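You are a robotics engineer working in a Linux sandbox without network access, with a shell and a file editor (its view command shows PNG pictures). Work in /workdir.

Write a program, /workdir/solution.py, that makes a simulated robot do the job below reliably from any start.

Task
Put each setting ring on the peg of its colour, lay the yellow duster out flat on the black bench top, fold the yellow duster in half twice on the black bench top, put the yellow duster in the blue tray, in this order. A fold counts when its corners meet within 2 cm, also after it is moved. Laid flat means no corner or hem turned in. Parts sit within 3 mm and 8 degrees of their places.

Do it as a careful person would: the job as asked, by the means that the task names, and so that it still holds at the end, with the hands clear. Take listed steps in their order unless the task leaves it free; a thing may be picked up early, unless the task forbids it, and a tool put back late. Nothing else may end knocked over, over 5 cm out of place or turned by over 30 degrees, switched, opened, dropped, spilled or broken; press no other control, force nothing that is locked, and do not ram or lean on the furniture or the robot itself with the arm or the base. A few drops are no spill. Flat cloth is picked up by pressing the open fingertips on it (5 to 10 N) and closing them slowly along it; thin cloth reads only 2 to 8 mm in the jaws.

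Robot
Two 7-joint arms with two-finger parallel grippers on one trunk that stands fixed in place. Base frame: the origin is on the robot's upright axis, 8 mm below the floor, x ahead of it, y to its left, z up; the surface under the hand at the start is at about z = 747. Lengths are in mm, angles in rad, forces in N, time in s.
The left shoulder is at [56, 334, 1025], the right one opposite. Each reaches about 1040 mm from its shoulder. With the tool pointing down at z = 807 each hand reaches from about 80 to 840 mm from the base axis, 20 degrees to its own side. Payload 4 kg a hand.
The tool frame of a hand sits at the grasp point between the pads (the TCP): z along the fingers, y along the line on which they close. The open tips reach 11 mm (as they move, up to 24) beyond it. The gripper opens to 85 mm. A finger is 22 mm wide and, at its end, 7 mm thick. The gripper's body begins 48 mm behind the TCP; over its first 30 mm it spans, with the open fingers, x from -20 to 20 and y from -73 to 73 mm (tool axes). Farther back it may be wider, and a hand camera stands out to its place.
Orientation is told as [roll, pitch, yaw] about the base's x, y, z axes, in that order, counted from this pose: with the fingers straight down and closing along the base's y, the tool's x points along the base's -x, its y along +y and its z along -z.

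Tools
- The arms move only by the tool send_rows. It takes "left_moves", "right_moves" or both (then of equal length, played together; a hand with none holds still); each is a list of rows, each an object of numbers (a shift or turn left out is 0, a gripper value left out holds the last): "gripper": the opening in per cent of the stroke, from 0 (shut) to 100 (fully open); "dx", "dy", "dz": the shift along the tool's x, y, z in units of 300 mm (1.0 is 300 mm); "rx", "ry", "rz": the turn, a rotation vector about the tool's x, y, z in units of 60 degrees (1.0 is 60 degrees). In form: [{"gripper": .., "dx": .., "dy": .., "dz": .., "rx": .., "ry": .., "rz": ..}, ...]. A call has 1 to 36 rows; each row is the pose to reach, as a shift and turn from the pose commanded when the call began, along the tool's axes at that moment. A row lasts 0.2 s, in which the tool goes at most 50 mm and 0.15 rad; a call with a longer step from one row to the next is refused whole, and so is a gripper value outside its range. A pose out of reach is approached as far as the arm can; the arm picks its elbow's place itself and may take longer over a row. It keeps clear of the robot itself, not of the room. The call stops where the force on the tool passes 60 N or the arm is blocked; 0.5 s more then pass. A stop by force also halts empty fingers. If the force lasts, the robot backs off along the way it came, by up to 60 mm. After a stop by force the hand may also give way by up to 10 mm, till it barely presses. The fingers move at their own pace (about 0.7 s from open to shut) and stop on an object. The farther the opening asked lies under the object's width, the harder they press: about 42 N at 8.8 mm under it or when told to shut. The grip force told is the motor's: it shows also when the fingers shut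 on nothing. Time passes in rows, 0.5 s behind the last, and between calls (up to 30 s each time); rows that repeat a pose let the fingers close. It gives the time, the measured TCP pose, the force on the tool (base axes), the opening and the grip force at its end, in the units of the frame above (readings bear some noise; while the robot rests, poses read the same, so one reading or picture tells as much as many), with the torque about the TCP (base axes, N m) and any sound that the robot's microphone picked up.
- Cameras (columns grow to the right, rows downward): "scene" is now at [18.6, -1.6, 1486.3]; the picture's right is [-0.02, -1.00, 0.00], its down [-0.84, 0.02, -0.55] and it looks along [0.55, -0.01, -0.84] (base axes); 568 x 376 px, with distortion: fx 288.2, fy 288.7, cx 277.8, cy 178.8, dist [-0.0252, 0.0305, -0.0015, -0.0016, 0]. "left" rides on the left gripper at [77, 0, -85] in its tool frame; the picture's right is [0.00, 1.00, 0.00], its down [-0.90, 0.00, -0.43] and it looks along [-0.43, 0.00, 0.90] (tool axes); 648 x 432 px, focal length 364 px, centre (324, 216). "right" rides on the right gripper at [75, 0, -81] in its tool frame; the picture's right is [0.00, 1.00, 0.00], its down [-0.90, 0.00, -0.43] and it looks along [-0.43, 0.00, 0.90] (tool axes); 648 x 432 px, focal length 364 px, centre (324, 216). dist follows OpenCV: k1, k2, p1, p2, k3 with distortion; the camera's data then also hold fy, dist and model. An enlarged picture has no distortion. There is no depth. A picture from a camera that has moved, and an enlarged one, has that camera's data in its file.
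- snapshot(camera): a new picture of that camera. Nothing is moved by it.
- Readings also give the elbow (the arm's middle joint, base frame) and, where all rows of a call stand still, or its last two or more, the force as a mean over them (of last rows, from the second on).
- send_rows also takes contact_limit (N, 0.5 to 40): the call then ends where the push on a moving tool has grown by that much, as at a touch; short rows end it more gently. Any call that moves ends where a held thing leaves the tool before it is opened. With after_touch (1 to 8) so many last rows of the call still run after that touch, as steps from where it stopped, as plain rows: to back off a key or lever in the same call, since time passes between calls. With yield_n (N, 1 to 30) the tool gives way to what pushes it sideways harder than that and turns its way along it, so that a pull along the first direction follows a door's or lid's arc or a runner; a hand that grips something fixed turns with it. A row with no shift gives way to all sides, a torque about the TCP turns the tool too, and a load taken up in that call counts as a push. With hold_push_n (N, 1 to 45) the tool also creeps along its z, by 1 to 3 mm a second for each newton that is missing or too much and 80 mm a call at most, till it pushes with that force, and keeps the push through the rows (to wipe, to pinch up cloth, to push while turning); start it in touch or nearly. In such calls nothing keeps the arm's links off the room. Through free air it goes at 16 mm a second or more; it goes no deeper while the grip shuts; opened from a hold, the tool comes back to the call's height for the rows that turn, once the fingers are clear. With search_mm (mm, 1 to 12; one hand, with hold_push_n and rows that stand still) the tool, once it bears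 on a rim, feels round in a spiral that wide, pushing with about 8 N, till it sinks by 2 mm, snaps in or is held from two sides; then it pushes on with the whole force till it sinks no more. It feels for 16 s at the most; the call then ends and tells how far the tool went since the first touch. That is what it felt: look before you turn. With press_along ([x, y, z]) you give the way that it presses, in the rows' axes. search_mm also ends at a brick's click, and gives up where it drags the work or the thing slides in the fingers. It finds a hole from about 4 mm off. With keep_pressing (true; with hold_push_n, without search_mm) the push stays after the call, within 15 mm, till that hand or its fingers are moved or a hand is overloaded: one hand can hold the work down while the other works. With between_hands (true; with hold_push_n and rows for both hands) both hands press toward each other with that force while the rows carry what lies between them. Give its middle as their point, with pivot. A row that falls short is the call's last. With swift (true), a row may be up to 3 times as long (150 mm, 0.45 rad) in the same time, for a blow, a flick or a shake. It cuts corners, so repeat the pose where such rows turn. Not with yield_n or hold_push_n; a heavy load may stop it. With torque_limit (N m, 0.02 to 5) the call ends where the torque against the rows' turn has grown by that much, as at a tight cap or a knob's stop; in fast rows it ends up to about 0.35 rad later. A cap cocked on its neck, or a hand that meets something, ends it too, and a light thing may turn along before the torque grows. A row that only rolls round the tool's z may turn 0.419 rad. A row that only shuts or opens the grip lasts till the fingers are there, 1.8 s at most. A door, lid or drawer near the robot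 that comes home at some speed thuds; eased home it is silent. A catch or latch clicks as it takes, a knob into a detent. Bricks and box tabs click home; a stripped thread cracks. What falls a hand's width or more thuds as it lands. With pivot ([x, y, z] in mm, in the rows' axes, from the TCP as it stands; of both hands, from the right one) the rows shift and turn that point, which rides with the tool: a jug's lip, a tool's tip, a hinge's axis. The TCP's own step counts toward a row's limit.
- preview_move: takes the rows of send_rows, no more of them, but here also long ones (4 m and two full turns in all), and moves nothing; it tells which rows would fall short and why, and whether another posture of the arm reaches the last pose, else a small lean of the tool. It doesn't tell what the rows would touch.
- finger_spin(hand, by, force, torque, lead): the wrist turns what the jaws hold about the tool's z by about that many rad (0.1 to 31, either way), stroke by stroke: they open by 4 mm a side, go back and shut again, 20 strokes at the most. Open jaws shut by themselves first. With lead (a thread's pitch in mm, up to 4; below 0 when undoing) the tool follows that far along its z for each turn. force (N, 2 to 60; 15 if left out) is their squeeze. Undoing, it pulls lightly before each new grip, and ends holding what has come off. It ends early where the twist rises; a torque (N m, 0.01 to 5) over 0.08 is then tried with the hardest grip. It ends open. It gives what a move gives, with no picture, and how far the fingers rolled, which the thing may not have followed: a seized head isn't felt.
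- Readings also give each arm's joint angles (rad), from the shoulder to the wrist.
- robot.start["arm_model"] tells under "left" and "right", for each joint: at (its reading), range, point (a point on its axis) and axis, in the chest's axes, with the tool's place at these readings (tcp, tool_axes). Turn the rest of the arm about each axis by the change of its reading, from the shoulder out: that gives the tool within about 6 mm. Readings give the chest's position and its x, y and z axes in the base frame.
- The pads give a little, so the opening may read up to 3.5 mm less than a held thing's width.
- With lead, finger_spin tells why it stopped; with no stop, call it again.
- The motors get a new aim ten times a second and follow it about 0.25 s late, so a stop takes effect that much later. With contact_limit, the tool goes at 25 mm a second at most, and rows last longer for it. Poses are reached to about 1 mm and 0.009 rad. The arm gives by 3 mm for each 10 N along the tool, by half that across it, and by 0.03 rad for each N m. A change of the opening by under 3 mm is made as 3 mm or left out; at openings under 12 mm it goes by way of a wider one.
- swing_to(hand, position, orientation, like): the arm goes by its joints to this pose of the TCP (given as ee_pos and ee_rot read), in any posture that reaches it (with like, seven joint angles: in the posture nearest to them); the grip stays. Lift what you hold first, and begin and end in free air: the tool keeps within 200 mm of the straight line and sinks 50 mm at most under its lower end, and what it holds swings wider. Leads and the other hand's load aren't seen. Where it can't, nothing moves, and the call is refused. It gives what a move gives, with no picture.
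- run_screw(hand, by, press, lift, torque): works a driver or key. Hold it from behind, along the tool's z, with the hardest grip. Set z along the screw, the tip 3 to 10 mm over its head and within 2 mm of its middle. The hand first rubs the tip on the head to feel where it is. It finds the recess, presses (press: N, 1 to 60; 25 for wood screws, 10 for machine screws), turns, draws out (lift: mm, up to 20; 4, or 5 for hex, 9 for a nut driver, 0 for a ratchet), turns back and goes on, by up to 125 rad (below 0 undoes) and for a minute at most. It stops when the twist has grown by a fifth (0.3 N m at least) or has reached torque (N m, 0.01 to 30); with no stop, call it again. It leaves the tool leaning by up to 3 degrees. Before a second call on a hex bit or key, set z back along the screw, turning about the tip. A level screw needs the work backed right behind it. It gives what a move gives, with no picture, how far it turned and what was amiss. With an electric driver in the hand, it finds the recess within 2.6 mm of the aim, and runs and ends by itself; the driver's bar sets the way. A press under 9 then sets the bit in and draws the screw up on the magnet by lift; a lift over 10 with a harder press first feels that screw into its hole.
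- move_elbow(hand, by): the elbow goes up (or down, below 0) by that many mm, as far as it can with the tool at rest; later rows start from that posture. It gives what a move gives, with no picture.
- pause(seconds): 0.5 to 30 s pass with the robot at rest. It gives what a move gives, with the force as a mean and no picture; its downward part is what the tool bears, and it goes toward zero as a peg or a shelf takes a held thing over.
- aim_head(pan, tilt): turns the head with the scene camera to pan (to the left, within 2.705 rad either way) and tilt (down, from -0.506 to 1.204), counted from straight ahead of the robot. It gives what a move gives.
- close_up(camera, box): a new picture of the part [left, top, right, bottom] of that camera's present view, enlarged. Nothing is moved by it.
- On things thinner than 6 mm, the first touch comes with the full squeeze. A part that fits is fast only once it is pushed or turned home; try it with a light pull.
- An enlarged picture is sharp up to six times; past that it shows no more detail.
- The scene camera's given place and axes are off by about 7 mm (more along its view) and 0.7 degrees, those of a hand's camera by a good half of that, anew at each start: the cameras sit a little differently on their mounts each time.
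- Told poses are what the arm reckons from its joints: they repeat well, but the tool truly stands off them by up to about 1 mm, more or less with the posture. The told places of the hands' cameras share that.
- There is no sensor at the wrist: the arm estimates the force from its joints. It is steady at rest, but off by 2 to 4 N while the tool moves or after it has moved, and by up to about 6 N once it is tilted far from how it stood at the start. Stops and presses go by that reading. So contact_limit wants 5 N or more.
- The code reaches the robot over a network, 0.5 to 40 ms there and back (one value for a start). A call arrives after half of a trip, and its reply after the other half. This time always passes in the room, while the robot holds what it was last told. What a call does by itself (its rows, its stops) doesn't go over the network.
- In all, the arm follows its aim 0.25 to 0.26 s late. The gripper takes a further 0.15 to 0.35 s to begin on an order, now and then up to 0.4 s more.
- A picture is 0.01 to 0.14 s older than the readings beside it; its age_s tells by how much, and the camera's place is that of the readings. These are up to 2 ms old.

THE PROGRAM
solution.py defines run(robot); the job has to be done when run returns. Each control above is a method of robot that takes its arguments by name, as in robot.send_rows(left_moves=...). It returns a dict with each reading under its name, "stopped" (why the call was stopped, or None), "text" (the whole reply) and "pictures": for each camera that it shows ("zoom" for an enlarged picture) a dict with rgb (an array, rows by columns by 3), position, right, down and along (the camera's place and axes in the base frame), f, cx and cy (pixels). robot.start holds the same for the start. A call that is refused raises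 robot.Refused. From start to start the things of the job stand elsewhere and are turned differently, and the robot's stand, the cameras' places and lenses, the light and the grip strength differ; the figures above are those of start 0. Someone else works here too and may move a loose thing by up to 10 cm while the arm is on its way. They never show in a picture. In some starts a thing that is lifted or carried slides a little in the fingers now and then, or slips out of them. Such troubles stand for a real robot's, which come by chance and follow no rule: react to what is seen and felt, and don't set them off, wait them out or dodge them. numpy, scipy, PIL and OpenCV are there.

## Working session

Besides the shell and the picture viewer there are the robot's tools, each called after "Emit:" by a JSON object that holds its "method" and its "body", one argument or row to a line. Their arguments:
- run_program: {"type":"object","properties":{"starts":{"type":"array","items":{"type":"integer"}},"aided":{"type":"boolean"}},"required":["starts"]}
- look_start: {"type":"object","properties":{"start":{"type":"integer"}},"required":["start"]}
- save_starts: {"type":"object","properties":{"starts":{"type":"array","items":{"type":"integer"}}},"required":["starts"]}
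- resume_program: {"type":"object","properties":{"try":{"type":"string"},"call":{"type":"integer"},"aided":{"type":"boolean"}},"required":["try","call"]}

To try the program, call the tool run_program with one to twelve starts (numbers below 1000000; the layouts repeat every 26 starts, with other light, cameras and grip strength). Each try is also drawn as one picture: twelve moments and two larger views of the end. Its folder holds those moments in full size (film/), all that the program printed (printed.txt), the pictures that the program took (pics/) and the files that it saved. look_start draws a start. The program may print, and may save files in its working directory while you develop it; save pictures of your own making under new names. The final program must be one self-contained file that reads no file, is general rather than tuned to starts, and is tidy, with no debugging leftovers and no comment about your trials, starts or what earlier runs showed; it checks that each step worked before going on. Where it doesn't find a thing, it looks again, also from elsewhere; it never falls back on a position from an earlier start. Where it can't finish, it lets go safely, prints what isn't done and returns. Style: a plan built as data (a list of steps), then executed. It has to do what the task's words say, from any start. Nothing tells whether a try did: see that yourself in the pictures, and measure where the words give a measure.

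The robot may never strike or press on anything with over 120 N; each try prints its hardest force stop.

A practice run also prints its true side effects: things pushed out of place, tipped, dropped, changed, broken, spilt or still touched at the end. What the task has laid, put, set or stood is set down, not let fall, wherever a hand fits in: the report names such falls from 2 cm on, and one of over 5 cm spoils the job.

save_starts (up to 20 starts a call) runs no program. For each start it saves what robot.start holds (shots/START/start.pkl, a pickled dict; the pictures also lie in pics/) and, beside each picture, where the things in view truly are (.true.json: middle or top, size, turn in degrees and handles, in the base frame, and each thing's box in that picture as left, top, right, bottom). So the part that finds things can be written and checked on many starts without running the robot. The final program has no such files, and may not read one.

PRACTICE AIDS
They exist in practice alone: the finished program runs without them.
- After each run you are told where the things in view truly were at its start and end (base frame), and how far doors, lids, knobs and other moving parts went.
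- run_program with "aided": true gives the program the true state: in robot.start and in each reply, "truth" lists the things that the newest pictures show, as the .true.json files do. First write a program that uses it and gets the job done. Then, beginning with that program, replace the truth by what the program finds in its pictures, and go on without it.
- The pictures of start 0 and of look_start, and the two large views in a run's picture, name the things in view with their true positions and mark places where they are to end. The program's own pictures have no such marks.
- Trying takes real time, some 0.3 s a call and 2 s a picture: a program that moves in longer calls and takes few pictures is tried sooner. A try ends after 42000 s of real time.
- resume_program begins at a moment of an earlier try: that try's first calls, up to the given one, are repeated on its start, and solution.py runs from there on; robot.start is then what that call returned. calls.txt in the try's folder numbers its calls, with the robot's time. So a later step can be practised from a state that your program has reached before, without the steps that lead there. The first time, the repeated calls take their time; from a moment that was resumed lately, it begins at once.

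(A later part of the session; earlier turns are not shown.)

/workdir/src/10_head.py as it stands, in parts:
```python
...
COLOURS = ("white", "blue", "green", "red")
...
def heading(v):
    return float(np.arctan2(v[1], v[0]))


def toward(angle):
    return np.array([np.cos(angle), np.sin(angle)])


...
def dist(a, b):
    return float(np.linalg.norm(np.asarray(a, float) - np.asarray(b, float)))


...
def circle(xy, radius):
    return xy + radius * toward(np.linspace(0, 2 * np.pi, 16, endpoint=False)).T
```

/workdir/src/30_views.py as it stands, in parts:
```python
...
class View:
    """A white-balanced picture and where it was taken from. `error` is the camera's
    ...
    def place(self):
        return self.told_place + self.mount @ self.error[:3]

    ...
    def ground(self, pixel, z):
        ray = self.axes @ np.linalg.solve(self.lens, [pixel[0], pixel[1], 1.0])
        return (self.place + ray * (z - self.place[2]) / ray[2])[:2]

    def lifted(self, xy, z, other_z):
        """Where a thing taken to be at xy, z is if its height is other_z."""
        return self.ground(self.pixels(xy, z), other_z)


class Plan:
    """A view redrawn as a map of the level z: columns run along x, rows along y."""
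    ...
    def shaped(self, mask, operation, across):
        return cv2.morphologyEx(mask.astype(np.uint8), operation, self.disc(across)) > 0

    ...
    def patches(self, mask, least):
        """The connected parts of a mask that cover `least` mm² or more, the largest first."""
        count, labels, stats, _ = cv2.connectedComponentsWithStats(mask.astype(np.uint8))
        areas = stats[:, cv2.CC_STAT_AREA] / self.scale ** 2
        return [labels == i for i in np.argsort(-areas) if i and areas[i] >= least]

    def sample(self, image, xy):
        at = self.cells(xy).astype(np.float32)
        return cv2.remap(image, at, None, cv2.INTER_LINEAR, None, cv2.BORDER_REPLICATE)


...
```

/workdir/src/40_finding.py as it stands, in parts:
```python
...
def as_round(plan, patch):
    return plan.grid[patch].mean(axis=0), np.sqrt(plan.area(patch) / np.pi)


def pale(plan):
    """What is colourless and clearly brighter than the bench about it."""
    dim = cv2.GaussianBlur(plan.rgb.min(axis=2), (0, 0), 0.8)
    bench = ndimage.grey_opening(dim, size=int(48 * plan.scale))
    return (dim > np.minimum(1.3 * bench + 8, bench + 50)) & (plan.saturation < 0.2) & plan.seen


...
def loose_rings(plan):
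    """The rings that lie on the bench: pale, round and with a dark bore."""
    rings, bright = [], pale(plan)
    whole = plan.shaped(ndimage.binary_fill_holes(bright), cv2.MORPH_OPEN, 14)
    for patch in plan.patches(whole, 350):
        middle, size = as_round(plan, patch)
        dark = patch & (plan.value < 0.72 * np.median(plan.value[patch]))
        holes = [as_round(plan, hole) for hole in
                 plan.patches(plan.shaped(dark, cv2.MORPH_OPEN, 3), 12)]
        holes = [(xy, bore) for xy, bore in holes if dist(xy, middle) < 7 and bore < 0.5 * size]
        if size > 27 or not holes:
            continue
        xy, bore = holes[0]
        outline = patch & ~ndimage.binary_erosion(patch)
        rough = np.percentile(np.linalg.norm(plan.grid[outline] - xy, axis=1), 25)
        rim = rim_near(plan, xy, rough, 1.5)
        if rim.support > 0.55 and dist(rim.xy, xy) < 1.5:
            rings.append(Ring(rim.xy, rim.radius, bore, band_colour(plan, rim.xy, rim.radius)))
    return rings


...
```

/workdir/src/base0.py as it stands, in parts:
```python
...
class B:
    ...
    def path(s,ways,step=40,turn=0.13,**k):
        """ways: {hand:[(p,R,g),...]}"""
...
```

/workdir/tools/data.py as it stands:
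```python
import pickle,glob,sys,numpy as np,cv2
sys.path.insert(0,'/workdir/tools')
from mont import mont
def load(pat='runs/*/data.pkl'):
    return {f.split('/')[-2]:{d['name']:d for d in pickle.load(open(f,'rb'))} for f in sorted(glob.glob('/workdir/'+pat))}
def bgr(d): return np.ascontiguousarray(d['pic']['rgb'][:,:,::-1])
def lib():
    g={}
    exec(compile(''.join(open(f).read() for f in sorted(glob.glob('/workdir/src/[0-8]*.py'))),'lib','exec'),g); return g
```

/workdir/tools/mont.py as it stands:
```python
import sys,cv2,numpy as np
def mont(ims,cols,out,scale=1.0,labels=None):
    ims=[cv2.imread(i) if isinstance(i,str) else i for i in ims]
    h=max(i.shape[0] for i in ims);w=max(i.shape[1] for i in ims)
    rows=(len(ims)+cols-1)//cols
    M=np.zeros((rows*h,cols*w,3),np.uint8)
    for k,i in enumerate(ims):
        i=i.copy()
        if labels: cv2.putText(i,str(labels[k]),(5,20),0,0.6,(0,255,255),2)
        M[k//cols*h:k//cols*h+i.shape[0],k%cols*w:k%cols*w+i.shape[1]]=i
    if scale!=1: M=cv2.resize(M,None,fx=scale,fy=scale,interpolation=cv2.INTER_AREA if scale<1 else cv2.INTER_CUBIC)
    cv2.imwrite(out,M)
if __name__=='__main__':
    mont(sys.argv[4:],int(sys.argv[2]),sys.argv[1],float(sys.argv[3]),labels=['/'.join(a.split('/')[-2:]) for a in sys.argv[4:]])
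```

Emit:
{"method": "run_program", "body": {
  "starts": [0,1,2,4],
  "aided": true
}}

```text
start 0: the program ran to its end; ended at 340 s after 191 calls; force stops 0; side effects: none; picture: runs/037_start0/film.png
truly, at the start (base frame, mm): wooden peg stand middle [696.0, 267.0, 766.0], turned 75.0 degrees; white-banded setting ring middle [662.0, 454.0, 754.0], turned 118.0 degrees; blue-banded setting ring middle [471.0, 411.0, 754.0], turned -167.0 degrees; green-banded setting ring middle [348.0, 120.0, 754.0], turned -132.0 degrees; red-banded setting ring middle [406.0, 462.0, 754.0], turned -8.0 degrees; yellow duster middle [745.0, -39.0, 770.0], its own corners [[665.0, 9.0, 748.0], [665.0, -128.0, 748.0], [812.0, -10.0, 774.0], [707.0, 97.0, 748.0]], 23% lying open; black bench top top [636.0, -14.0, 747.0], turned -86.0 degrees; tray top [559.0, -272.0, 751.0], turned -99.0 degrees; blue tray middle [559.0, -272.0, 760.0], turned -99.0 degrees
truly, at the end (base frame, mm): wooden peg stand middle [695.0, 266.0, 766.0], turned 75.0 degrees; white-banded setting ring middle [673.0, 183.0, 772.0], turned 147.0 degrees; blue-banded setting ring middle [686.0, 232.0, 772.0], turned -140.0 degrees; red-banded setting ring middle [717.0, 343.0, 772.0], turned 1.0 degrees; yellow duster middle [427.0, 94.0, 753.0], its own corners [[294.0, -104.0, 765.0], [568.0, -3.0, 748.0], [573.0, 251.0, 748.0], [266.0, 216.0, 748.0]], 75% lying open; black bench top top [636.0, -14.0, 747.0], turned -86.0 degrees; tray top [559.0, -272.0, 751.0], turned -99.0 degrees; blue tray middle [559.0, -272.0, 760.0], turned -99.0 degrees
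SETBACK 66 put_ring the green ring is no longer where it was seen
SETBACK 73 put_ring the green ring is no longer where it was seen
SETBACK 191 lay_flat the duster does not lie flat yet

start 1: the program ran to its end; ended at 150 s after 102 calls; force stops 0; side effects: none; picture: runs/037_start1/film.png
truly, at the start (base frame, mm): wooden peg stand middle [647.0, 88.0, 753.0], turned -159.0 degrees; white-banded setting ring middle [449.0, 249.0, 741.0], turned -54.0 degrees; blue-banded setting ring middle [354.0, 320.0, 741.0], turned 133.0 degrees; green-banded setting ring middle [613.0, 334.0, 741.0], turned -107.0 degrees; red-banded setting ring middle [864.0, 133.0, 741.0], turned 12.0 degrees; yellow duster middle [693.0, -189.0, 756.0], its own corners [[619.0, -131.0, 734.0], [582.0, -246.0, 734.0], [770.0, -194.0, 736.0], [721.0, -86.0, 734.0]], 23% lying open; black bench top top [629.0, -133.0, 734.0], turned -92.0 degrees; tray top [598.0, -478.0, 738.0], turned -122.0 degrees
truly, at the end (base frame, mm): wooden peg stand middle [645.0, 89.0, 753.0], turned -159.0 degrees; white-banded setting ring middle [725.0, 119.0, 759.0], turned -54.0 degrees; blue-banded setting ring middle [678.0, 102.0, 759.0], turned 120.0 degrees; green-banded setting ring middle [626.0, 82.0, 759.0], turned -126.0 degrees; red-banded setting ring middle [570.0, 61.0, 759.0], turned 2.0 degrees; yellow duster middle [693.0, -189.0, 756.0], its own corners [[619.0, -131.0, 734.0], [582.0, -246.0, 734.0], [770.0, -194.0, 736.0], [721.0, -86.0, 734.0]], 23% lying open; black bench top top [629.0, -133.0, 734.0], turned -92.0 degrees; tray top [598.0, -478.0, 738.0], turned -122.0 degrees; brass thumb nut middle [420.0, 651.0, 742.0], turned -92.0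 degrees; blue tray middle [598.0, -478.0, 746.0], turned -122.0 degrees; orange rubber stop middle [548.0, 596.0, 742.0], turned -92.0 degrees; blue push knob middle [418.0, 721.0, 747.0], turned -92.0 degrees; brass thumb nut middle [613.0, 593.0, 742.0], turned -92.0 degrees
SETBACK 102 lay_flat the hands do not reach those parts of the duster

start 2: the program ran to its end; ended at 174 s after 111 calls; force stops 0; side effects: gc cloth is still touched; picture: runs/037_start2/film.png
truly, at the start (base frame, mm): wooden peg stand middle [708.0, 314.0, 762.0], turned 77.0 degrees; white-banded setting ring middle [381.0, 311.0, 750.0], turned 66.0 degrees; blue-banded setting ring middle [580.0, 163.0, 750.0], turned 99.0 degrees; green-banded setting ring middle [480.0, 262.0, 750.0], turned 164.0 degrees; red-banded setting ring middle [471.0, 157.0, 750.0], turned 156.0 degrees; yellow duster middle [744.0, 46.0, 767.0], its own corners [[683.0, 96.0, 747.0], [650.0, -27.0, 744.0], [785.0, 75.0, 816.0], [795.0, 161.0, 744.0]], 22% lying open; black bench top top [672.0, -27.0, 743.0], turned -86.0 degrees; tray top [607.0, -284.0, 747.0], turned -85.0 degrees; blue tray middle [607.0, -284.0, 756.0], turned -85.0 degrees; orange rubber stop middle [507.0, 687.0, 752.0], turned -86.0 degrees; brass thumb nut middle [572.0, 692.0, 751.0], turned -86.0 degrees; brass thumb nut middle [637.0, 697.0, 751.0], turned -86.0 degrees; black clamp bar middle [597.0, 759.0, 748.0], turned -87.0 degrees
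truly, at the end (base frame, mm): wooden peg stand middle [708.0, 313.0, 762.0], turned 77.0 degrees; white-banded setting ring middle [690.0, 230.0, 768.0], turned 111.0 degrees; blue-banded setting ring middle [701.0, 279.0, 768.0], turned 152.0 degrees; green-banded setting ring middle [712.0, 333.0, 768.0], turned -152.0 degrees; red-banded setting ring middle [726.0, 392.0, 768.0], turned -150.0 degrees; yellow duster middle [739.0, 46.0, 774.0], its own corners [[649.0, 128.0, 794.0], [651.0, -9.0, 801.0], [786.0, 71.0, 808.0], [776.0, 158.0, 744.0]], 20% lying open; black bench top top [672.0, -27.0, 743.0], turned -86.0 degrees; tray top [607.0, -284.0, 747.0], turned -85.0 degrees; blue tray middle [607.0, -284.0, 756.0], turned -85.0 degrees
SETBACK 81 put_ring the red ring is no longer where it was seen
SETBACK 111 lay_flat the right hand fell short of its pose

start 4: the program ran to its end; ended at 306 s after 181 calls; force stops 0; side effects: none; picture: runs/037_start4/film.png
truly, at the start (base frame, mm): wooden peg stand middle [756.0, 307.0, 758.0], turned -103.0 degrees; white-banded setting ring middle [636.0, 167.0, 746.0], turned 34.0 degrees; blue-banded setting ring middle [582.0, 121.0, 746.0], turned -87.0 degrees; green-banded setting ring middle [509.0, 41.0, 746.0], turned 97.0 degrees; red-banded setting ring middle [538.0, 317.0, 746.0], turned -87.0 degrees; yellow duster middle [734.0, -12.0, 760.0], its own corners [[618.0, 13.0, 740.0], [682.0, -128.0, 740.0], [766.0, 18.0, 796.0], [691.0, 137.0, 761.0]], 22% lying open; black bench top top [691.0, -23.0, 739.0], turned -84.0 degrees; tray top [611.0, -299.0, 743.0], turned -86.0 degrees; blue tray middle [611.0, -299.0, 751.0], turned -86.0 degrees
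truly, at the end (base frame, mm): wooden peg stand middle [756.0, 308.0, 758.0], turned -103.0 degrees; white-banded setting ring middle [776.0, 391.0, 764.0], turned 95.0 degrees; blue-banded setting ring middle [764.0, 342.0, 764.0], turned -24.0 degrees; green-banded setting ring middle [752.0, 289.0, 764.0], turned 166.0 degrees; red-banded setting ring middle [738.0, 230.0, 764.0], turned -54.0 degrees; yellow duster middle [474.0, 16.0, 743.0], its own corners [[283.0, 70.0, 740.0], [372.0, -147.0, 740.0], [680.0, -102.0, 751.0], [584.0, 228.0, 740.0]], 84% lying open; black bench top top [691.0, -23.0, 739.0], turned -84.0 degrees; tray top [611.0, -299.0, 743.0], turned -86.0 degrees; blue tray middle [611.0, -299.0, 751.0], turned -86.0 degrees
SETBACK 181 lay_flat the left hand fell short of its pose
```

```bash
cd /workdir && cat > tools/log.sh <<'E'
#!/bin/bash
# debug lines of a run from a pattern on
sed -n "/${2:-STEP lay_flat}/,\$p" /workdir/runs/$1/log.txt | grep '^#' | cut -c1-${3:-230}
E
chmod +x tools/log.sh; for s in 0 4; do echo == $s; tools/log.sh 037_start$s | grep -v "rect\|TRUE"; done; tail -5 runs/037_start2/log.txt | cut -c1-500;  tail -3 runs/037_start4/log.txt | cut -c1-500; python3 tools/mont.py tmp/a.png 4 0.7 $(ls runs/037_start0/v*.png | tail -n +2) $(ls runs/037_start4/v*.png | tail -n +2) runs/037_start1/v1*.png
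```

```text
== 0
#91 STEP lay_flat
#96   shift left [-1.5 -3. ] 1.83 57
#96   grips ('left', [667.1,  -9.7], [302.7,  -4.6,   7.2]) ('right', [ 679.6, -110.6], [221.1,   0. ,   0. ])
#100   pinch [4.0, 2.0]
#104   sag 100.47 45.29 0.7 1.0
#106   sag 141.49 45.26 -1.6 -0.6
#108   sag 173.02 40.44 -3.3 0.1
#110   sag 194.55 37.2 -0.8 0.8
#112   sag 211.06 33.96 -3.3 0.4
#114   sag 223.89 30.72 -2.1 1.4
#116   sag 233.87 27.51 -2.6 0.7
#116   runway [279.6  65. ] -175.44 -13.38
#117   widths [3.6, 2.0]
#123   sides ([616. , -67.5], 8, 354, 42, -32) ([528. , 275.5], 36, 308, 6, -66) ([225. , 217.5], 10, 294, 14, -73) ([273. , -73.5], 12, 343, 9, -102)
#125   shift left [ 0.  -0.5] 0.87 50
#125   grips ('right', [293.1, -56. ], [221.7,   0. ,   0. ]) ('left', [594.1, -52.1], [144.,   0.,   0.])
#130   pinch [3.2, 2.9]
#134   sag 278.73 0.0 -2.8 0.5
#134   runway [564.2  96.7] 2.68 -3.71
#135   widths [2.9, 3.2]
#141   sides ([304.7, -91. ], 59, 290, 19, -22) ([594.7, -71. ], 5, 329, 13, -95) ([584.7, 258. ], 11, 350, 3, -105) ([235.7, 223. ], 17, 321, 28, -8)
#143   shift left [-1.  -0.5] 2.24 53
#143   grips ('left', [565.5, 237.5], [227.8,   0. ,   0. ]) ('right', [255.7, 205.5], [321.,   0.,   0.])
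#148   pinch [3.6, 1.6]
#153   sag 288.86 6.46 -2.7 0.4
#153   runway [405.1 328.7] 95.73 -55.25
#154   widths [3.2, 0.8]
#159   sides ([260.3, -14.7], 4, 355, 24, -66) ([608.3,  59.3], 35, 314, 9, -54) ([572.3, 371.3], 20, 329, 12, -65) ([246.3, 321.3], 27, 336, 11, -85)
#161   shift left [-1.  0.] 1.55 51
#161   grips ('left', [266.6, 304.8], [142.3,   6.8,  -5.3]) ('right', [275.5,   6.9], [233.1,   0. ,   0. ])
#166   pinch [2.3, 2.3]
#170   sag 273.23 0.0 -1.7 0.7
#170   runway [278.5  69.1] -177.61 -31.27
#172   widths [2.3, 2.3]
#177   sides ([604.4, -28.3], 37, 322, 21, -49) ([556.4, 290.7], 10, 312, 23, -67) ([249.4, 234.7], 11, 325, 7, -89) ([265.4, -90.3], 17, 344, 24, -47)
#179   shift left [-0.5  0.5] 3.09 51
#179   grips ('left', [263.3, 212.3], [122.1,   4.6,  -7.3]) ('right', [281. , -68.1], [233.5,   0. ,   0. ])
#184   pinch [2.9, 2.3]
#188   sag 256.18 4.85 -2.2 0.1
#188   runway [288.4  55.2] -171.45 -17.74
#189   widths [2.9, 2.3]
#191 SETBACK the duster does not lie flat yet
== 4
#96 STEP lay_flat
#101   shift left [-1.   0.5] 0.38 42
#101   grips ('left', [642. ,   3.1], [306.3,   0. ,   0. ]) ('right', [685.6, -94. ], [221.7,   0. ,   0. ])
#105   pinch [3.6, 6.4]
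#109   sag 105.19 0.0 -0.5 0.4
#109   runway [325.4  80.5] -175.63 -24.87
#111   widths [2.4, 5.2]
#116   sides ([318.8, -11.3], 12, 334, 15, -31) ([640.8,  78.7], 60, 126, 21, 75) ([593.8, 195.7], 32, 296, 9, -57) ([299.8, 154.7], 14, 167, 14, -18)
#118   shift left [-7. -2.] 2.89 49
#118   grips ('left', [576., 169.], [246.4,   0. ,   0. ]) ('right', [316.7, 140.2], [152.5,   0. ,   0. ])
#123   pinch [3.6, 2.8]
#127   sag 237.81 33.95 0.2 0.4
#129   sag 249.26 32.37 0.4 1.4
#131   sag 259.23 30.74 0.7 1.6
#133   sag 267.91 32.35 0.7 1.0
#135   sag 277.2 32.34 0.0 1.3
#137   sag 286.19 29.12 0.1 1.5
#139   sag 293.27 27.51 0.6 0.4
#139   runway [458.4 285.3] 103.67 -50.55
#140   widths [2.0, 2.8]
#145   sides ([472. ,  30.4], 37, 131, 11, 60) ([587. ,  94.4], 58, 231, 35, 34) ([627. , 322.4], 16, 354, 51, -11) ([279. , 255.4], 28, 296, 18, -25)
#147   shift left [-2.5 -2.5] 1.53 55
#147   grips ('left', [302.4, 245.2], [163.4,   0. ,   0. ]) ('right', [471.1,  54.9], [266.6,   0. ,   0. ])
#152   pinch [2.8, 8.8]
#156   sag 229.75 0.0 0.4 0.6
#156   runway [340.   58.9] -179.48 -15.42
#157   widths [2.8, 3.2]
#162   sides ([ 647. , -131.5], 6, 341, 28, -70) ([630. , 209.5], 17, 322, 18, -72) ([308. , 202.5], 10, 288, 9, -75) ([323. , -85.5], 13, 327, 19, -81)
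#164   shift left [-1.5  2. ] 1.18 50
#164   grips ('left', [336.9, -61.3], [55.2,  0. ,  0. ]) ('right', [ 630.1, -107.3], [124.8,   0. ,   0. ])
#169   pinch [3.6, 3.2]
#174   sag 273.62 35.57 0.4 1.1
#176   sag 284.59 21.04 0.4 1.2
#178   sag 288.33 14.55 0.8 0.5
#178   runway [ 518.6 -102.3] -80.89 -54.0
#179   widths [3.2, 3.2]
#181 SETBACK the left hand fell short of its pose
>> 109 send_ 3 8s t165.7 | l [673.9, 100.3, 768.1] y145 F[-1.18, 0.5, 4.09] w40.4 e217 j0.2 | r [658.9, -2.7, 766.5] y61 F[-0.19, 0.52, 3.14] w40.4 e-129 j-2.3
>> 110 send_ 7 67s t173.3 | l [674.1, 99.1, 770.1] y145 F[-0.89, -0.77, 7.57] w3.2 e216 j0.2 | r [660.1, -2.7, 768.5] y61 F[1.19, -0.94, 7.41] w6.0 e-130 j-2.3
#110   pinch [3.2, 6.0]
>> 111 send_ 3 10s t174.4 | l [670.5, 100.9, 820.9] y145 F[1.0, -0.6, -0.8] w3.2 e220 j0.2 | r [661.2, -0.5, 806.1] y60 F[-0.3, 0.7, -0.3] w3.2 e-117 j-2.4 right hand out of reach, approached as far as the arm can: row 3 (row 3: the arm would meet the other arm; short by 12.0 mm and 0.035 rad)
#111 SETBACK the right hand fell short of its pose
>> 180 send_ 1 6s t301.0 | l [375.9, -124.6, 776.0] y72 F[-0.39, 0.96, 0.99] w34.4 e95 j0.7 | r [660.5, -81.2, 776.2] y142 F[0.65, -0.34, 0.28] w34.0 e-160 j-0.9
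>> 181 send_ 4 15s t305.6 | l [380.5, -149.2, 852.0] y73 F[0.3, 0.4, 1.4] w34.4 e-55 j1.6 | r [664.9, -103.5, 877.6] y142 F[0.3, -0.3, -1.0] w34.0 e-183 j-0.9 left hand out of reach, approached as far as the arm can: row 4 (row 4: the arm would meet the other arm; short by 26.0 mm and 0.0 rad)
#181 SETBACK the left hand fell short of its pose
```

View /workdir/tmp/a.png

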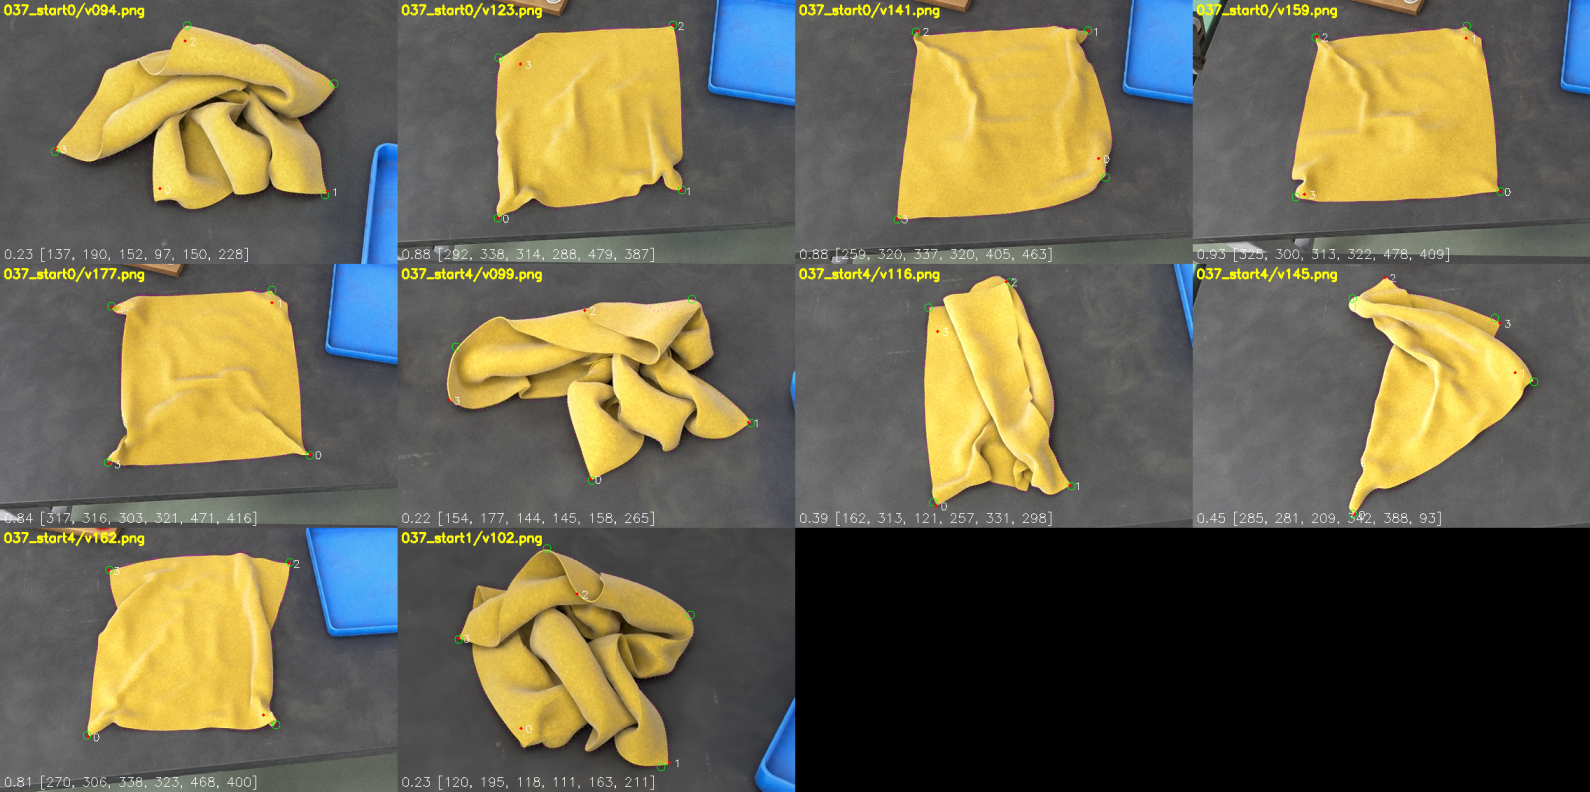

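```bash
cd /workdir && ls runs/037_start0/pics | grep png | sed -n 18,30p | tr '\n' ' '; ls runs/037_start2/pics | grep "08.*png" | tr '\n' ' '; python3 - <<'E'
import sys; sys.path.insert(0,'tools')
from data import *
import json
g=lib(); globals().update({k:v for k,v in g.items() if not k.startswith('__')})
for i,(f,xy,z) in enumerate((('037_start0/pics/066_left',(348,120),747),('037_start0/pics/073_left',(348,120),747),('037_start2/pics/081_left',(471,157),743))):
    f='runs/'+f
    pic=dict(json.load(open(f+'.json'))); pic['rgb']=cv2.imread(f+'.png')[:,:,::-1]
    v=View(pic,np.eye(3),np.zeros(6))
    p=Plan(v,xy,150,z+14,2.5)
    print(loose_rings(p))
    cv2.imwrite(f'tmp/b{i}.png',cv2.resize(np.uint8(np.hstack([np.clip(p.rgb[:,:,::-1],0,255),np.dstack([pale(p)*255]*3)])),None,fx=.45,fy=.45))
E
python3 tools/mont.py tmp/a.png 3 0.9 tmp/b[012].png
```

```text
044_left.png 049_left.png 058_left.png 061_left.png 063_left.png 068_left.png 076_left.png 079_left.png 081_left.png 083_zoom.png 084_zoom.png 087_left.png 089_left.png 080_left.png 082_left.png 087_left.png Traceback (most recent call last):
  File "<stdin>", line 7, in <module>
FileNotFoundError: [Errno 2] No such file or directory: 'runs/037_start0/pics/066_left.json'
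[ WARN:0@0.010] global loadsave.cpp:275 findDecoder imread_('tmp/b[012].png'): can't open/read file: check file path/integrity
Traceback (most recent call last):
  File "/workdir/tools/mont.py", line 14, in <module>
    mont(sys.argv[4:],int(sys.argv[2]),sys.argv[1],float(sys.argv[3]),labels=['/'.join(a.split('/')[-2:]) for a in sys.argv[4:]])
    ~~~~^^^^^^^^^^^^^^^^^^^^^^^^^^^^^^^^^^^^^^^^^^^^^^^^^^^^^^^^^^^^^^^^^^^^^^^^^^^^^^^^^^^^^^^^^^^^^^^^^^^^^^^^^^^^^^^^^^^^^^^^^
  File "/workdir/tools/mont.py", line 4, in mont
    h=max(i.shape[0] for i in ims);w=max(i.shape[1] for i in ims)
  File "/workdir/tools/mont.py", line 4, in <genexpr>
    h=max(i.shape[0] for i in ims);w=max(i.shape[1] for i in ims)
          ^^^^^^^
AttributeError: 'NoneType' object has no attribute 'shape'
```

View /workdir/tmp/a.png

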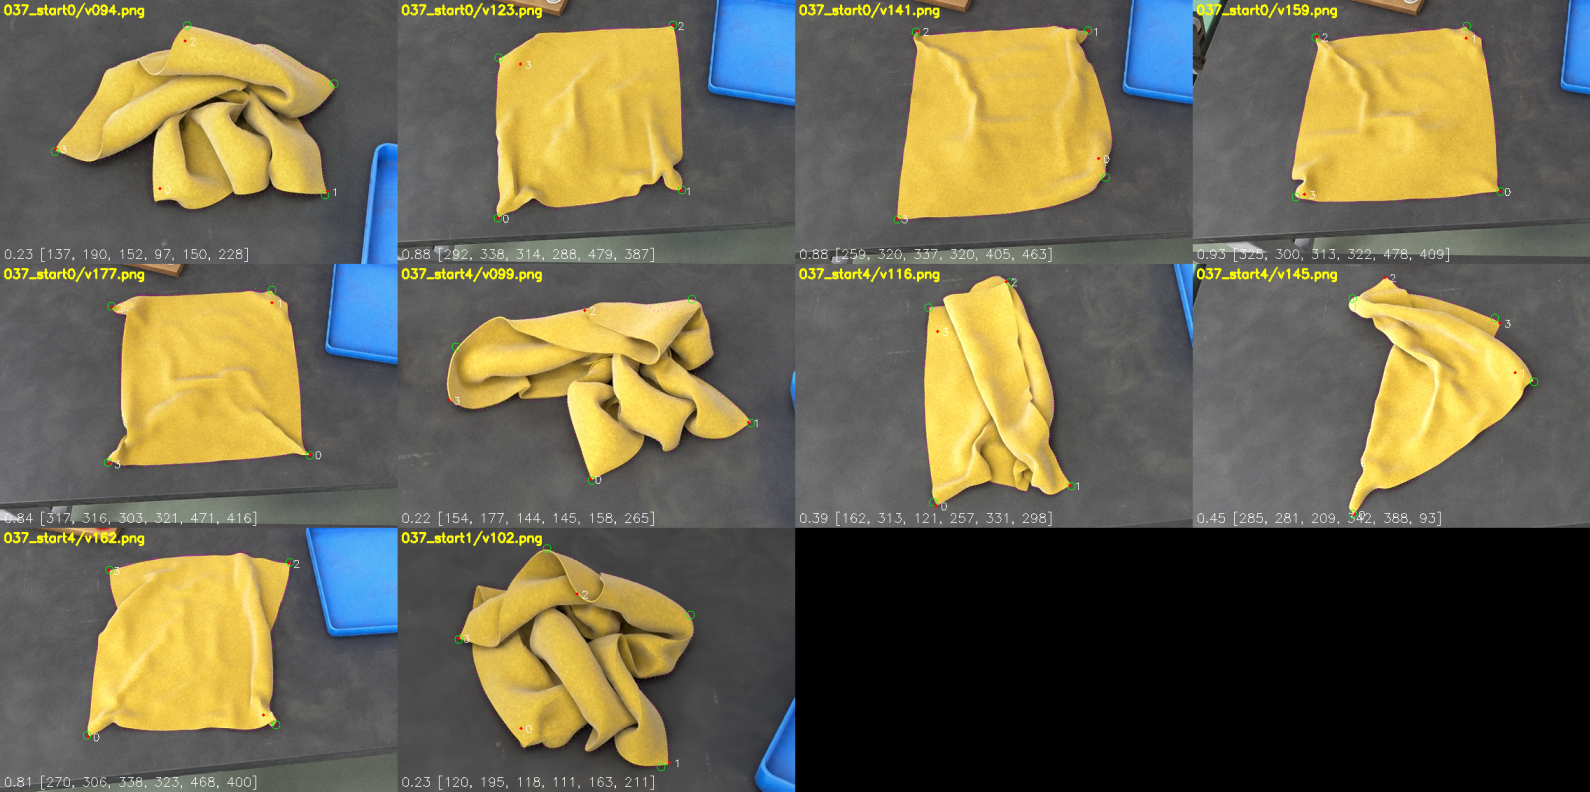

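```bash
cd /workdir && grep -h "^#.*\(white\|blue\|green\|red\) (" runs/037_*/log.txt | cut -c1-110; python3 - <<'E'
import sys; sys.path.insert(0,'tools')
from data import *
import json
g=lib(); globals().update({k:v for k,v in g.items() if not k.startswith('__')})
for run,lo,hi,xy,z in (('037_start0',77,90,(348,120),747),('037_start2',95,112,(471,157),743)):
  for f in sorted(glob.glob(f'runs/{run}/pics/*.png')):
    n=int(f.split('/')[-1][:3])
    if not lo<=n<=hi: continue
    f=f[:-4]
    pic=dict(json.load(open(f+'.json'))); pic['rgb']=cv2.imread(f+'.png')[:,:,::-1]
    v=View(pic,np.eye(3),np.zeros(6))
    p=Plan(v,xy,150,z+14,2.5)
    print(f[-20:],int(v.place[2]-z),[(r.xy.round().tolist(),round(float(r.radius),1),r.colour) for r in loose_rings(p)])
E
```

```text
#35 white ([662.8, 455.1], 12.92, 2.61, 'white') (0.0, 3.34, 3.81)
#51 blue ([471.6, 411.3], 14.83, 3.95, 'blue') (0.0, 3.33, 3.79)
#77 red ([406.2, 462.6], 18.88, 5.92, 'red') (0.0, 3.5, 3.66)
#36 white ([450.5, 248.3], 12.81, 2.67, 'white') (0.2, 2.94, 2.93)
#52 blue ([355.8, 320.5], 14.79, 3.93, 'blue') (0.0, 3.11, 2.89)
#66 green ([614., 334.], 15.8, 4.38, 'green') (0.0, 3.15, 2.83)
#82 red ([865.5, 133.1], 18.78, 5.64, None) (0.5, 2.9, 2.76)
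#35 white ([382.1, 311.5], 12.77, 3.04, 'white') (0.0, 3.09, 3.89)
#51 blue ([581.2, 163.1], 14.79, 4.09, 'blue') (0.0, 2.83, 3.76)
#66 green ([481.3, 261.6], 15.78, 4.58, 'green') (0.0, 2.98, 3.75)
#87 red ([518.6, 179. ], 18.76, 6.08, 'red') (0.1, 2.82, 3.73)
#36 white ([636.7, 167.2], 12.83, 2.67, None) (0.3, 2.87, 3.92)
#49 blue ([582.6, 120.3], 14.86, 3.93, 'blue') (0.2, 2.76, 3.86)
#65 green ([509.7,  40.6], 15.88, 3.89, 'green') (0.2, 2.57, 3.78)
#81 red ([539.3, 316.7], 18.86, 5.94, 'red') (0.1, 3.11, 3.69)
start0/pics/079_left 205 [([350.0, 120.0], 15.7, None)]
start0/pics/081_left 140 []
start0/pics/083_zoom 742 []
start0/pics/084_zoom 742 [([336.0, 132.0], 15.7, 'green')]
start0/pics/087_left 203 [([350.0, 120.0], 15.7, 'green')]
start0/pics/089_left 141 []
start2/pics/095_left 172 []
start2/pics/097_left 213 [([479.0, 154.0], 18.4, None)]
start2/pics/100_left 147 [([524.0, 175.0], 18.3, None)]
start2/pics/102_zoom 746 [([511.0, 189.0], 19.2, 'red')]
start2/pics/104_left 210 [([525.0, 177.0], 18.4, None)]
start2/pics/107_left 148 [([526.0, 177.0], 18.3, 'red')]
start2/pics/112_left 163 []
```

```bash
cd /workdir && python3 - <<'E'
import sys; sys.path.insert(0,'tools')
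from data import *
import json
g=lib(); globals().update({k:v for k,v in g.items() if not k.startswith('__')})
for i,(f,xy,z) in enumerate((('037_start0/pics/081_left',(348,120),747),)):
    f='runs/'+f
    pic=dict(json.load(open(f+'.json'))); pic['rgb']=cv2.imread(f+'.png')[:,:,::-1]
    v=View(pic,np.eye(3),np.zeros(6))
    p=Plan(v,xy,150,z+14,2.5)
    print(loose_rings(p))
    cv2.imwrite(f'tmp/a.png',cv2.resize(np.uint8(np.hstack([np.clip(p.rgb[:,:,::-1],0,255),np.dstack([pale(p)*255]*3)])),None,fx=.55,fy=.55))
E
```

```text
[]
```

View /workdir/tmp/a.png

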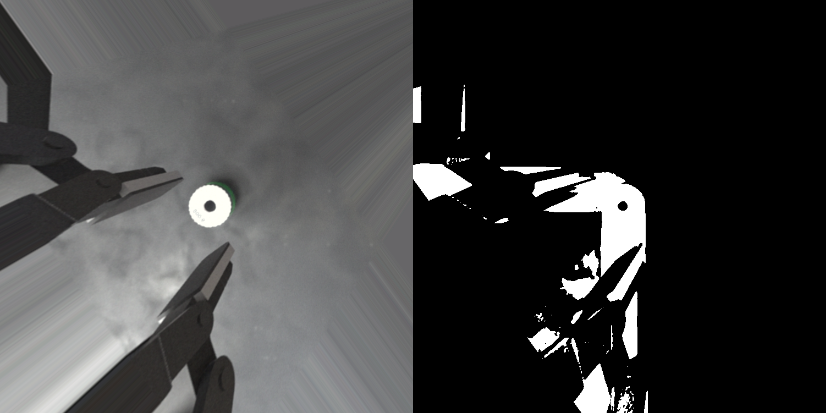

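```bash
cd /workdir && python3 - <<'E'
s=open('src/40_finding.py').read()
s=s.replace('''def pale(plan):
    """What is colourless and clearly brighter than the bench about it."""
    dim = cv2.GaussianBlur(plan.rgb.min(axis=2), (0, 0), 0.8)
    bench = ndimage.grey_opening(dim, size=int(48 * plan.scale))
    return (dim > np.minimum(1.3 * bench + 8, bench + 50)) & (plan.saturation < 0.2) & plan.seen
''','''def pale(plan, share=0.0):
    """What is colourless, clearly brighter than the bench about it, and has at least that share
    of the greatest brightness near it."""
    dim = cv2.GaussianBlur(plan.rgb.min(axis=2), (0, 0), 0.8)
    bench = ndimage.grey_opening(dim, size=int(48 * plan.scale))
    least = np.maximum(np.minimum(1.3 * bench + 8, bench + 50),
                       share * ndimage.maximum_filter(dim, size=int(24 * plan.scale)))
    return (dim > least) & (plan.saturation < 0.2) & plan.seen
''')
s=s.replace('''    rings, bright = [], pale(plan)
    whole = plan.shaped(ndimage.binary_fill_holes(bright), cv2.MORPH_OPEN, 14)
    for patch in plan.patches(whole, 350):
        middle, size = as_round(plan, patch)
''','''    rings, patches = [], []
    for share in (0.0, 0.75):
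        whole = ndimage.binary_fill_holes(pale(plan, share))
        patches += plan.patches(plan.shaped(whole, cv2.MORPH_OPEN, 14), 350)
    for patch in patches:
        middle, size = as_round(plan, patch)
        if size > 27 or any(dist(middle, ring.xy) < 15 for ring in rings):
            continue
''').replace("        if size > 27 or not holes:","        if not holes:")
open('src/40_finding.py','w').write(s)
E
python3 - <<'E'
import sys; sys.path.insert(0,'tools')
from data import *
import json,collections
g=lib(); globals().update({k:v for k,v in g.items() if not k.startswith('__')})
R=collections.defaultdict(list)
for run,z in (('037_start0',747),('037_start1',734),('037_start2',743),('037_start4',739),('029_start0',747)):
  for f in sorted(glob.glob(f'runs/{run}/pics/*.png')):
    n=int(f.split('/')[-1][:3])
    if not 17<=n<=110 or 'scene' in f: continue
    f=f[:-4]
    pic=dict(json.load(open(f+'.json'))); pic['rgb']=cv2.imread(f+'.png')[:,:,::-1]
    v=View(pic,np.eye(3),np.zeros(6)); c=v.ground(np.array(v.rgb.shape[1::-1])/2,z)
    p=Plan(v,c,270,z+14,1.6) if 'zoom' in f else Plan(v,c,100,z+14,2.5)
    for r in loose_rings(p):
        facing=heading(v.place[:2]-r.xy)
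        side=np.array([[v.lifted(r.xy+r.radius*toward(facing+a),p.z-b,p.z) for a in np.linspace(-.7,.7,15)] for b in (5,7,9)])
        if r.colour is None: continue
        m=np.median(p.sample(p.rgb,side).reshape(-1,3),axis=0); h,s_,val=cv2.cvtColor(np.float32(m)[None,None],cv2.COLOR_RGB2HSV)[0,0]
        top=np.median(p.sample(p.value,circle(r.xy,r.radius*.7)[None])); bn=np.median(p.sample(p.value,circle(r.xy,r.radius+20)[None]))
        k=COLOURS[int(np.abs(np.array([12.8,14.8,15.8,18.8])-r.radius).argmin())]
        R[k].append(f"{f[-4]}{r.colour[0]}:{h:.0f}/{s_:.2f}/{val/top:.2f}/{val/bn:.1f}")
for k in R: print(k,*R[k])
E
```

```text
white zw:34/0.06/0.65/1.6 zw:54/0.02/0.66/1.6 lw:32/0.06/0.57/1.2 lw:28/0.10/0.58/1.2 zw:42/0.08/0.57/1.6 zw:34/0.06/0.40/1.1 zw:41/0.07/0.52/1.5 lw:31/0.10/0.69/1.3 zw:42/0.07/0.63/1.5 lw:31/0.10/0.52/1.2 lw:27/0.10/0.49/1.2 zw:63/0.04/0.67/1.8 zw:43/0.06/0.71/1.9 zw:61/0.04/0.67/1.9 zw:42/0.02/0.69/1.9 zw:54/0.05/0.64/1.8 zw:58/0.04/0.70/1.9 zw:55/0.05/0.70/1.9 zw:35/0.08/0.67/1.7 zw:38/0.06/0.68/1.7 lw:33/0.07/0.58/1.1 lw:30/0.11/0.65/1.3
red lw:30/0.32/0.97/1.0 lw:30/0.30/1.02/1.0 zr:1/0.58/0.47/1.1 lw:29/0.18/0.88/2.2 lb:227/0.43/0.68/1.6 zr:359/0.59/0.48/1.1 lr:1/0.48/0.44/1.0 lr:1/0.64/0.53/1.2 zr:2/0.63/0.57/1.6 lw:32/0.40/0.98/1.0 zr:2/0.62/0.58/1.6 lw:29/0.47/0.87/0.9 lw:32/0.41/0.95/1.2 zr:1/0.58/0.51/1.3 lw:32/0.17/0.98/2.5 lr:360/0.58/0.41/0.9 zr:1/0.62/0.60/1.6 lr:1/0.58/0.39/1.0 zr:1/0.61/0.51/1.3 lw:31/0.47/0.84/1.0 zr:1/0.59/0.51/1.3 zr:2/0.59/0.51/1.3 lr:1/0.42/0.44/0.9 lr:2/0.61/0.47/1.1 lw:29/0.32/0.99/1.0 zr:360/0.55/0.47/1.1 lw:38/0.08/0.99/2.2 lb:222/0.52/0.71/1.5 zr:0/0.56/0.46/1.1 lg:116/0.49/0.69/1.4 lr:1/0.47/0.45/1.0 lr:1/0.64/0.53/1.1
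green zg:132/0.39/0.42/1.1 lb:232/0.29/0.96/1.1 lb:224/0.50/0.60/0.7 lg:134/0.41/0.32/0.8 zg:133/0.40/0.42/1.1 lg:128/0.25/0.35/0.7 lg:129/0.39/0.34/0.7 zw:31/0.51/0.70/2.2 zg:135/0.47/0.39/1.0 zg:133/0.40/0.37/1.0 zg:134/0.45/0.41/1.1 zg:131/0.44/0.36/1.0 lg:131/0.46/0.39/0.8 lw:31/0.45/0.78/0.9 zg:129/0.40/0.38/1.0 zb:218/0.50/0.52/1.3 lb:224/0.51/0.56/0.7 lg:134/0.30/0.32/0.7 zb:225/0.49/0.62/0.9 zg:116/0.48/0.59/0.7 zb:218/0.57/0.55/1.5 zb:222/0.57/0.55/1.5 zb:219/0.49/0.47/1.3 zw:84/0.04/0.71/1.9 zg:132/0.40/0.44/1.2 zb:219/0.54/0.51/1.4 lg:131/0.49/0.36/0.9 lb:221/0.50/0.33/0.8 lb:225/0.51/0.73/0.7 lg:131/0.39/0.31/0.8 zg:129/0.37/0.37/0.9 lw:130/0.20/0.38/0.7 zg:134/0.40/0.37/0.9 lg:127/0.25/0.34/0.7 lg:132/0.46/0.31/0.7
blue zb:220/0.52/0.42/1.1 lb:222/0.40/0.45/0.9 lb:220/0.57/0.40/0.9 zb:224/0.50/0.63/0.8 zb:218/0.51/0.37/0.9 zb:219/0.53/0.38/0.9 lw:34/0.08/0.68/1.1 lb:221/0.45/0.36/0.9 lb:220/0.58/0.45/0.9 zb:218/0.53/0.51/1.3 zb:218/0.58/0.54/1.4 zb:219/0.55/0.54/1.4 lb:220/0.45/0.30/0.8 lw:30/0.14/0.79/1.1 lb:222/0.50/0.33/0.8 lg:131/0.45/0.30/0.8 zb:220/0.64/0.63/1.7 zb:218/0.58/0.53/1.5 zb:221/0.51/0.41/1.0 lw:32/0.13/0.79/1.2 lb:224/0.38/0.44/0.8 lb:220/0.55/0.41/0.9 zb:228/0.47/0.60/0.7
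```

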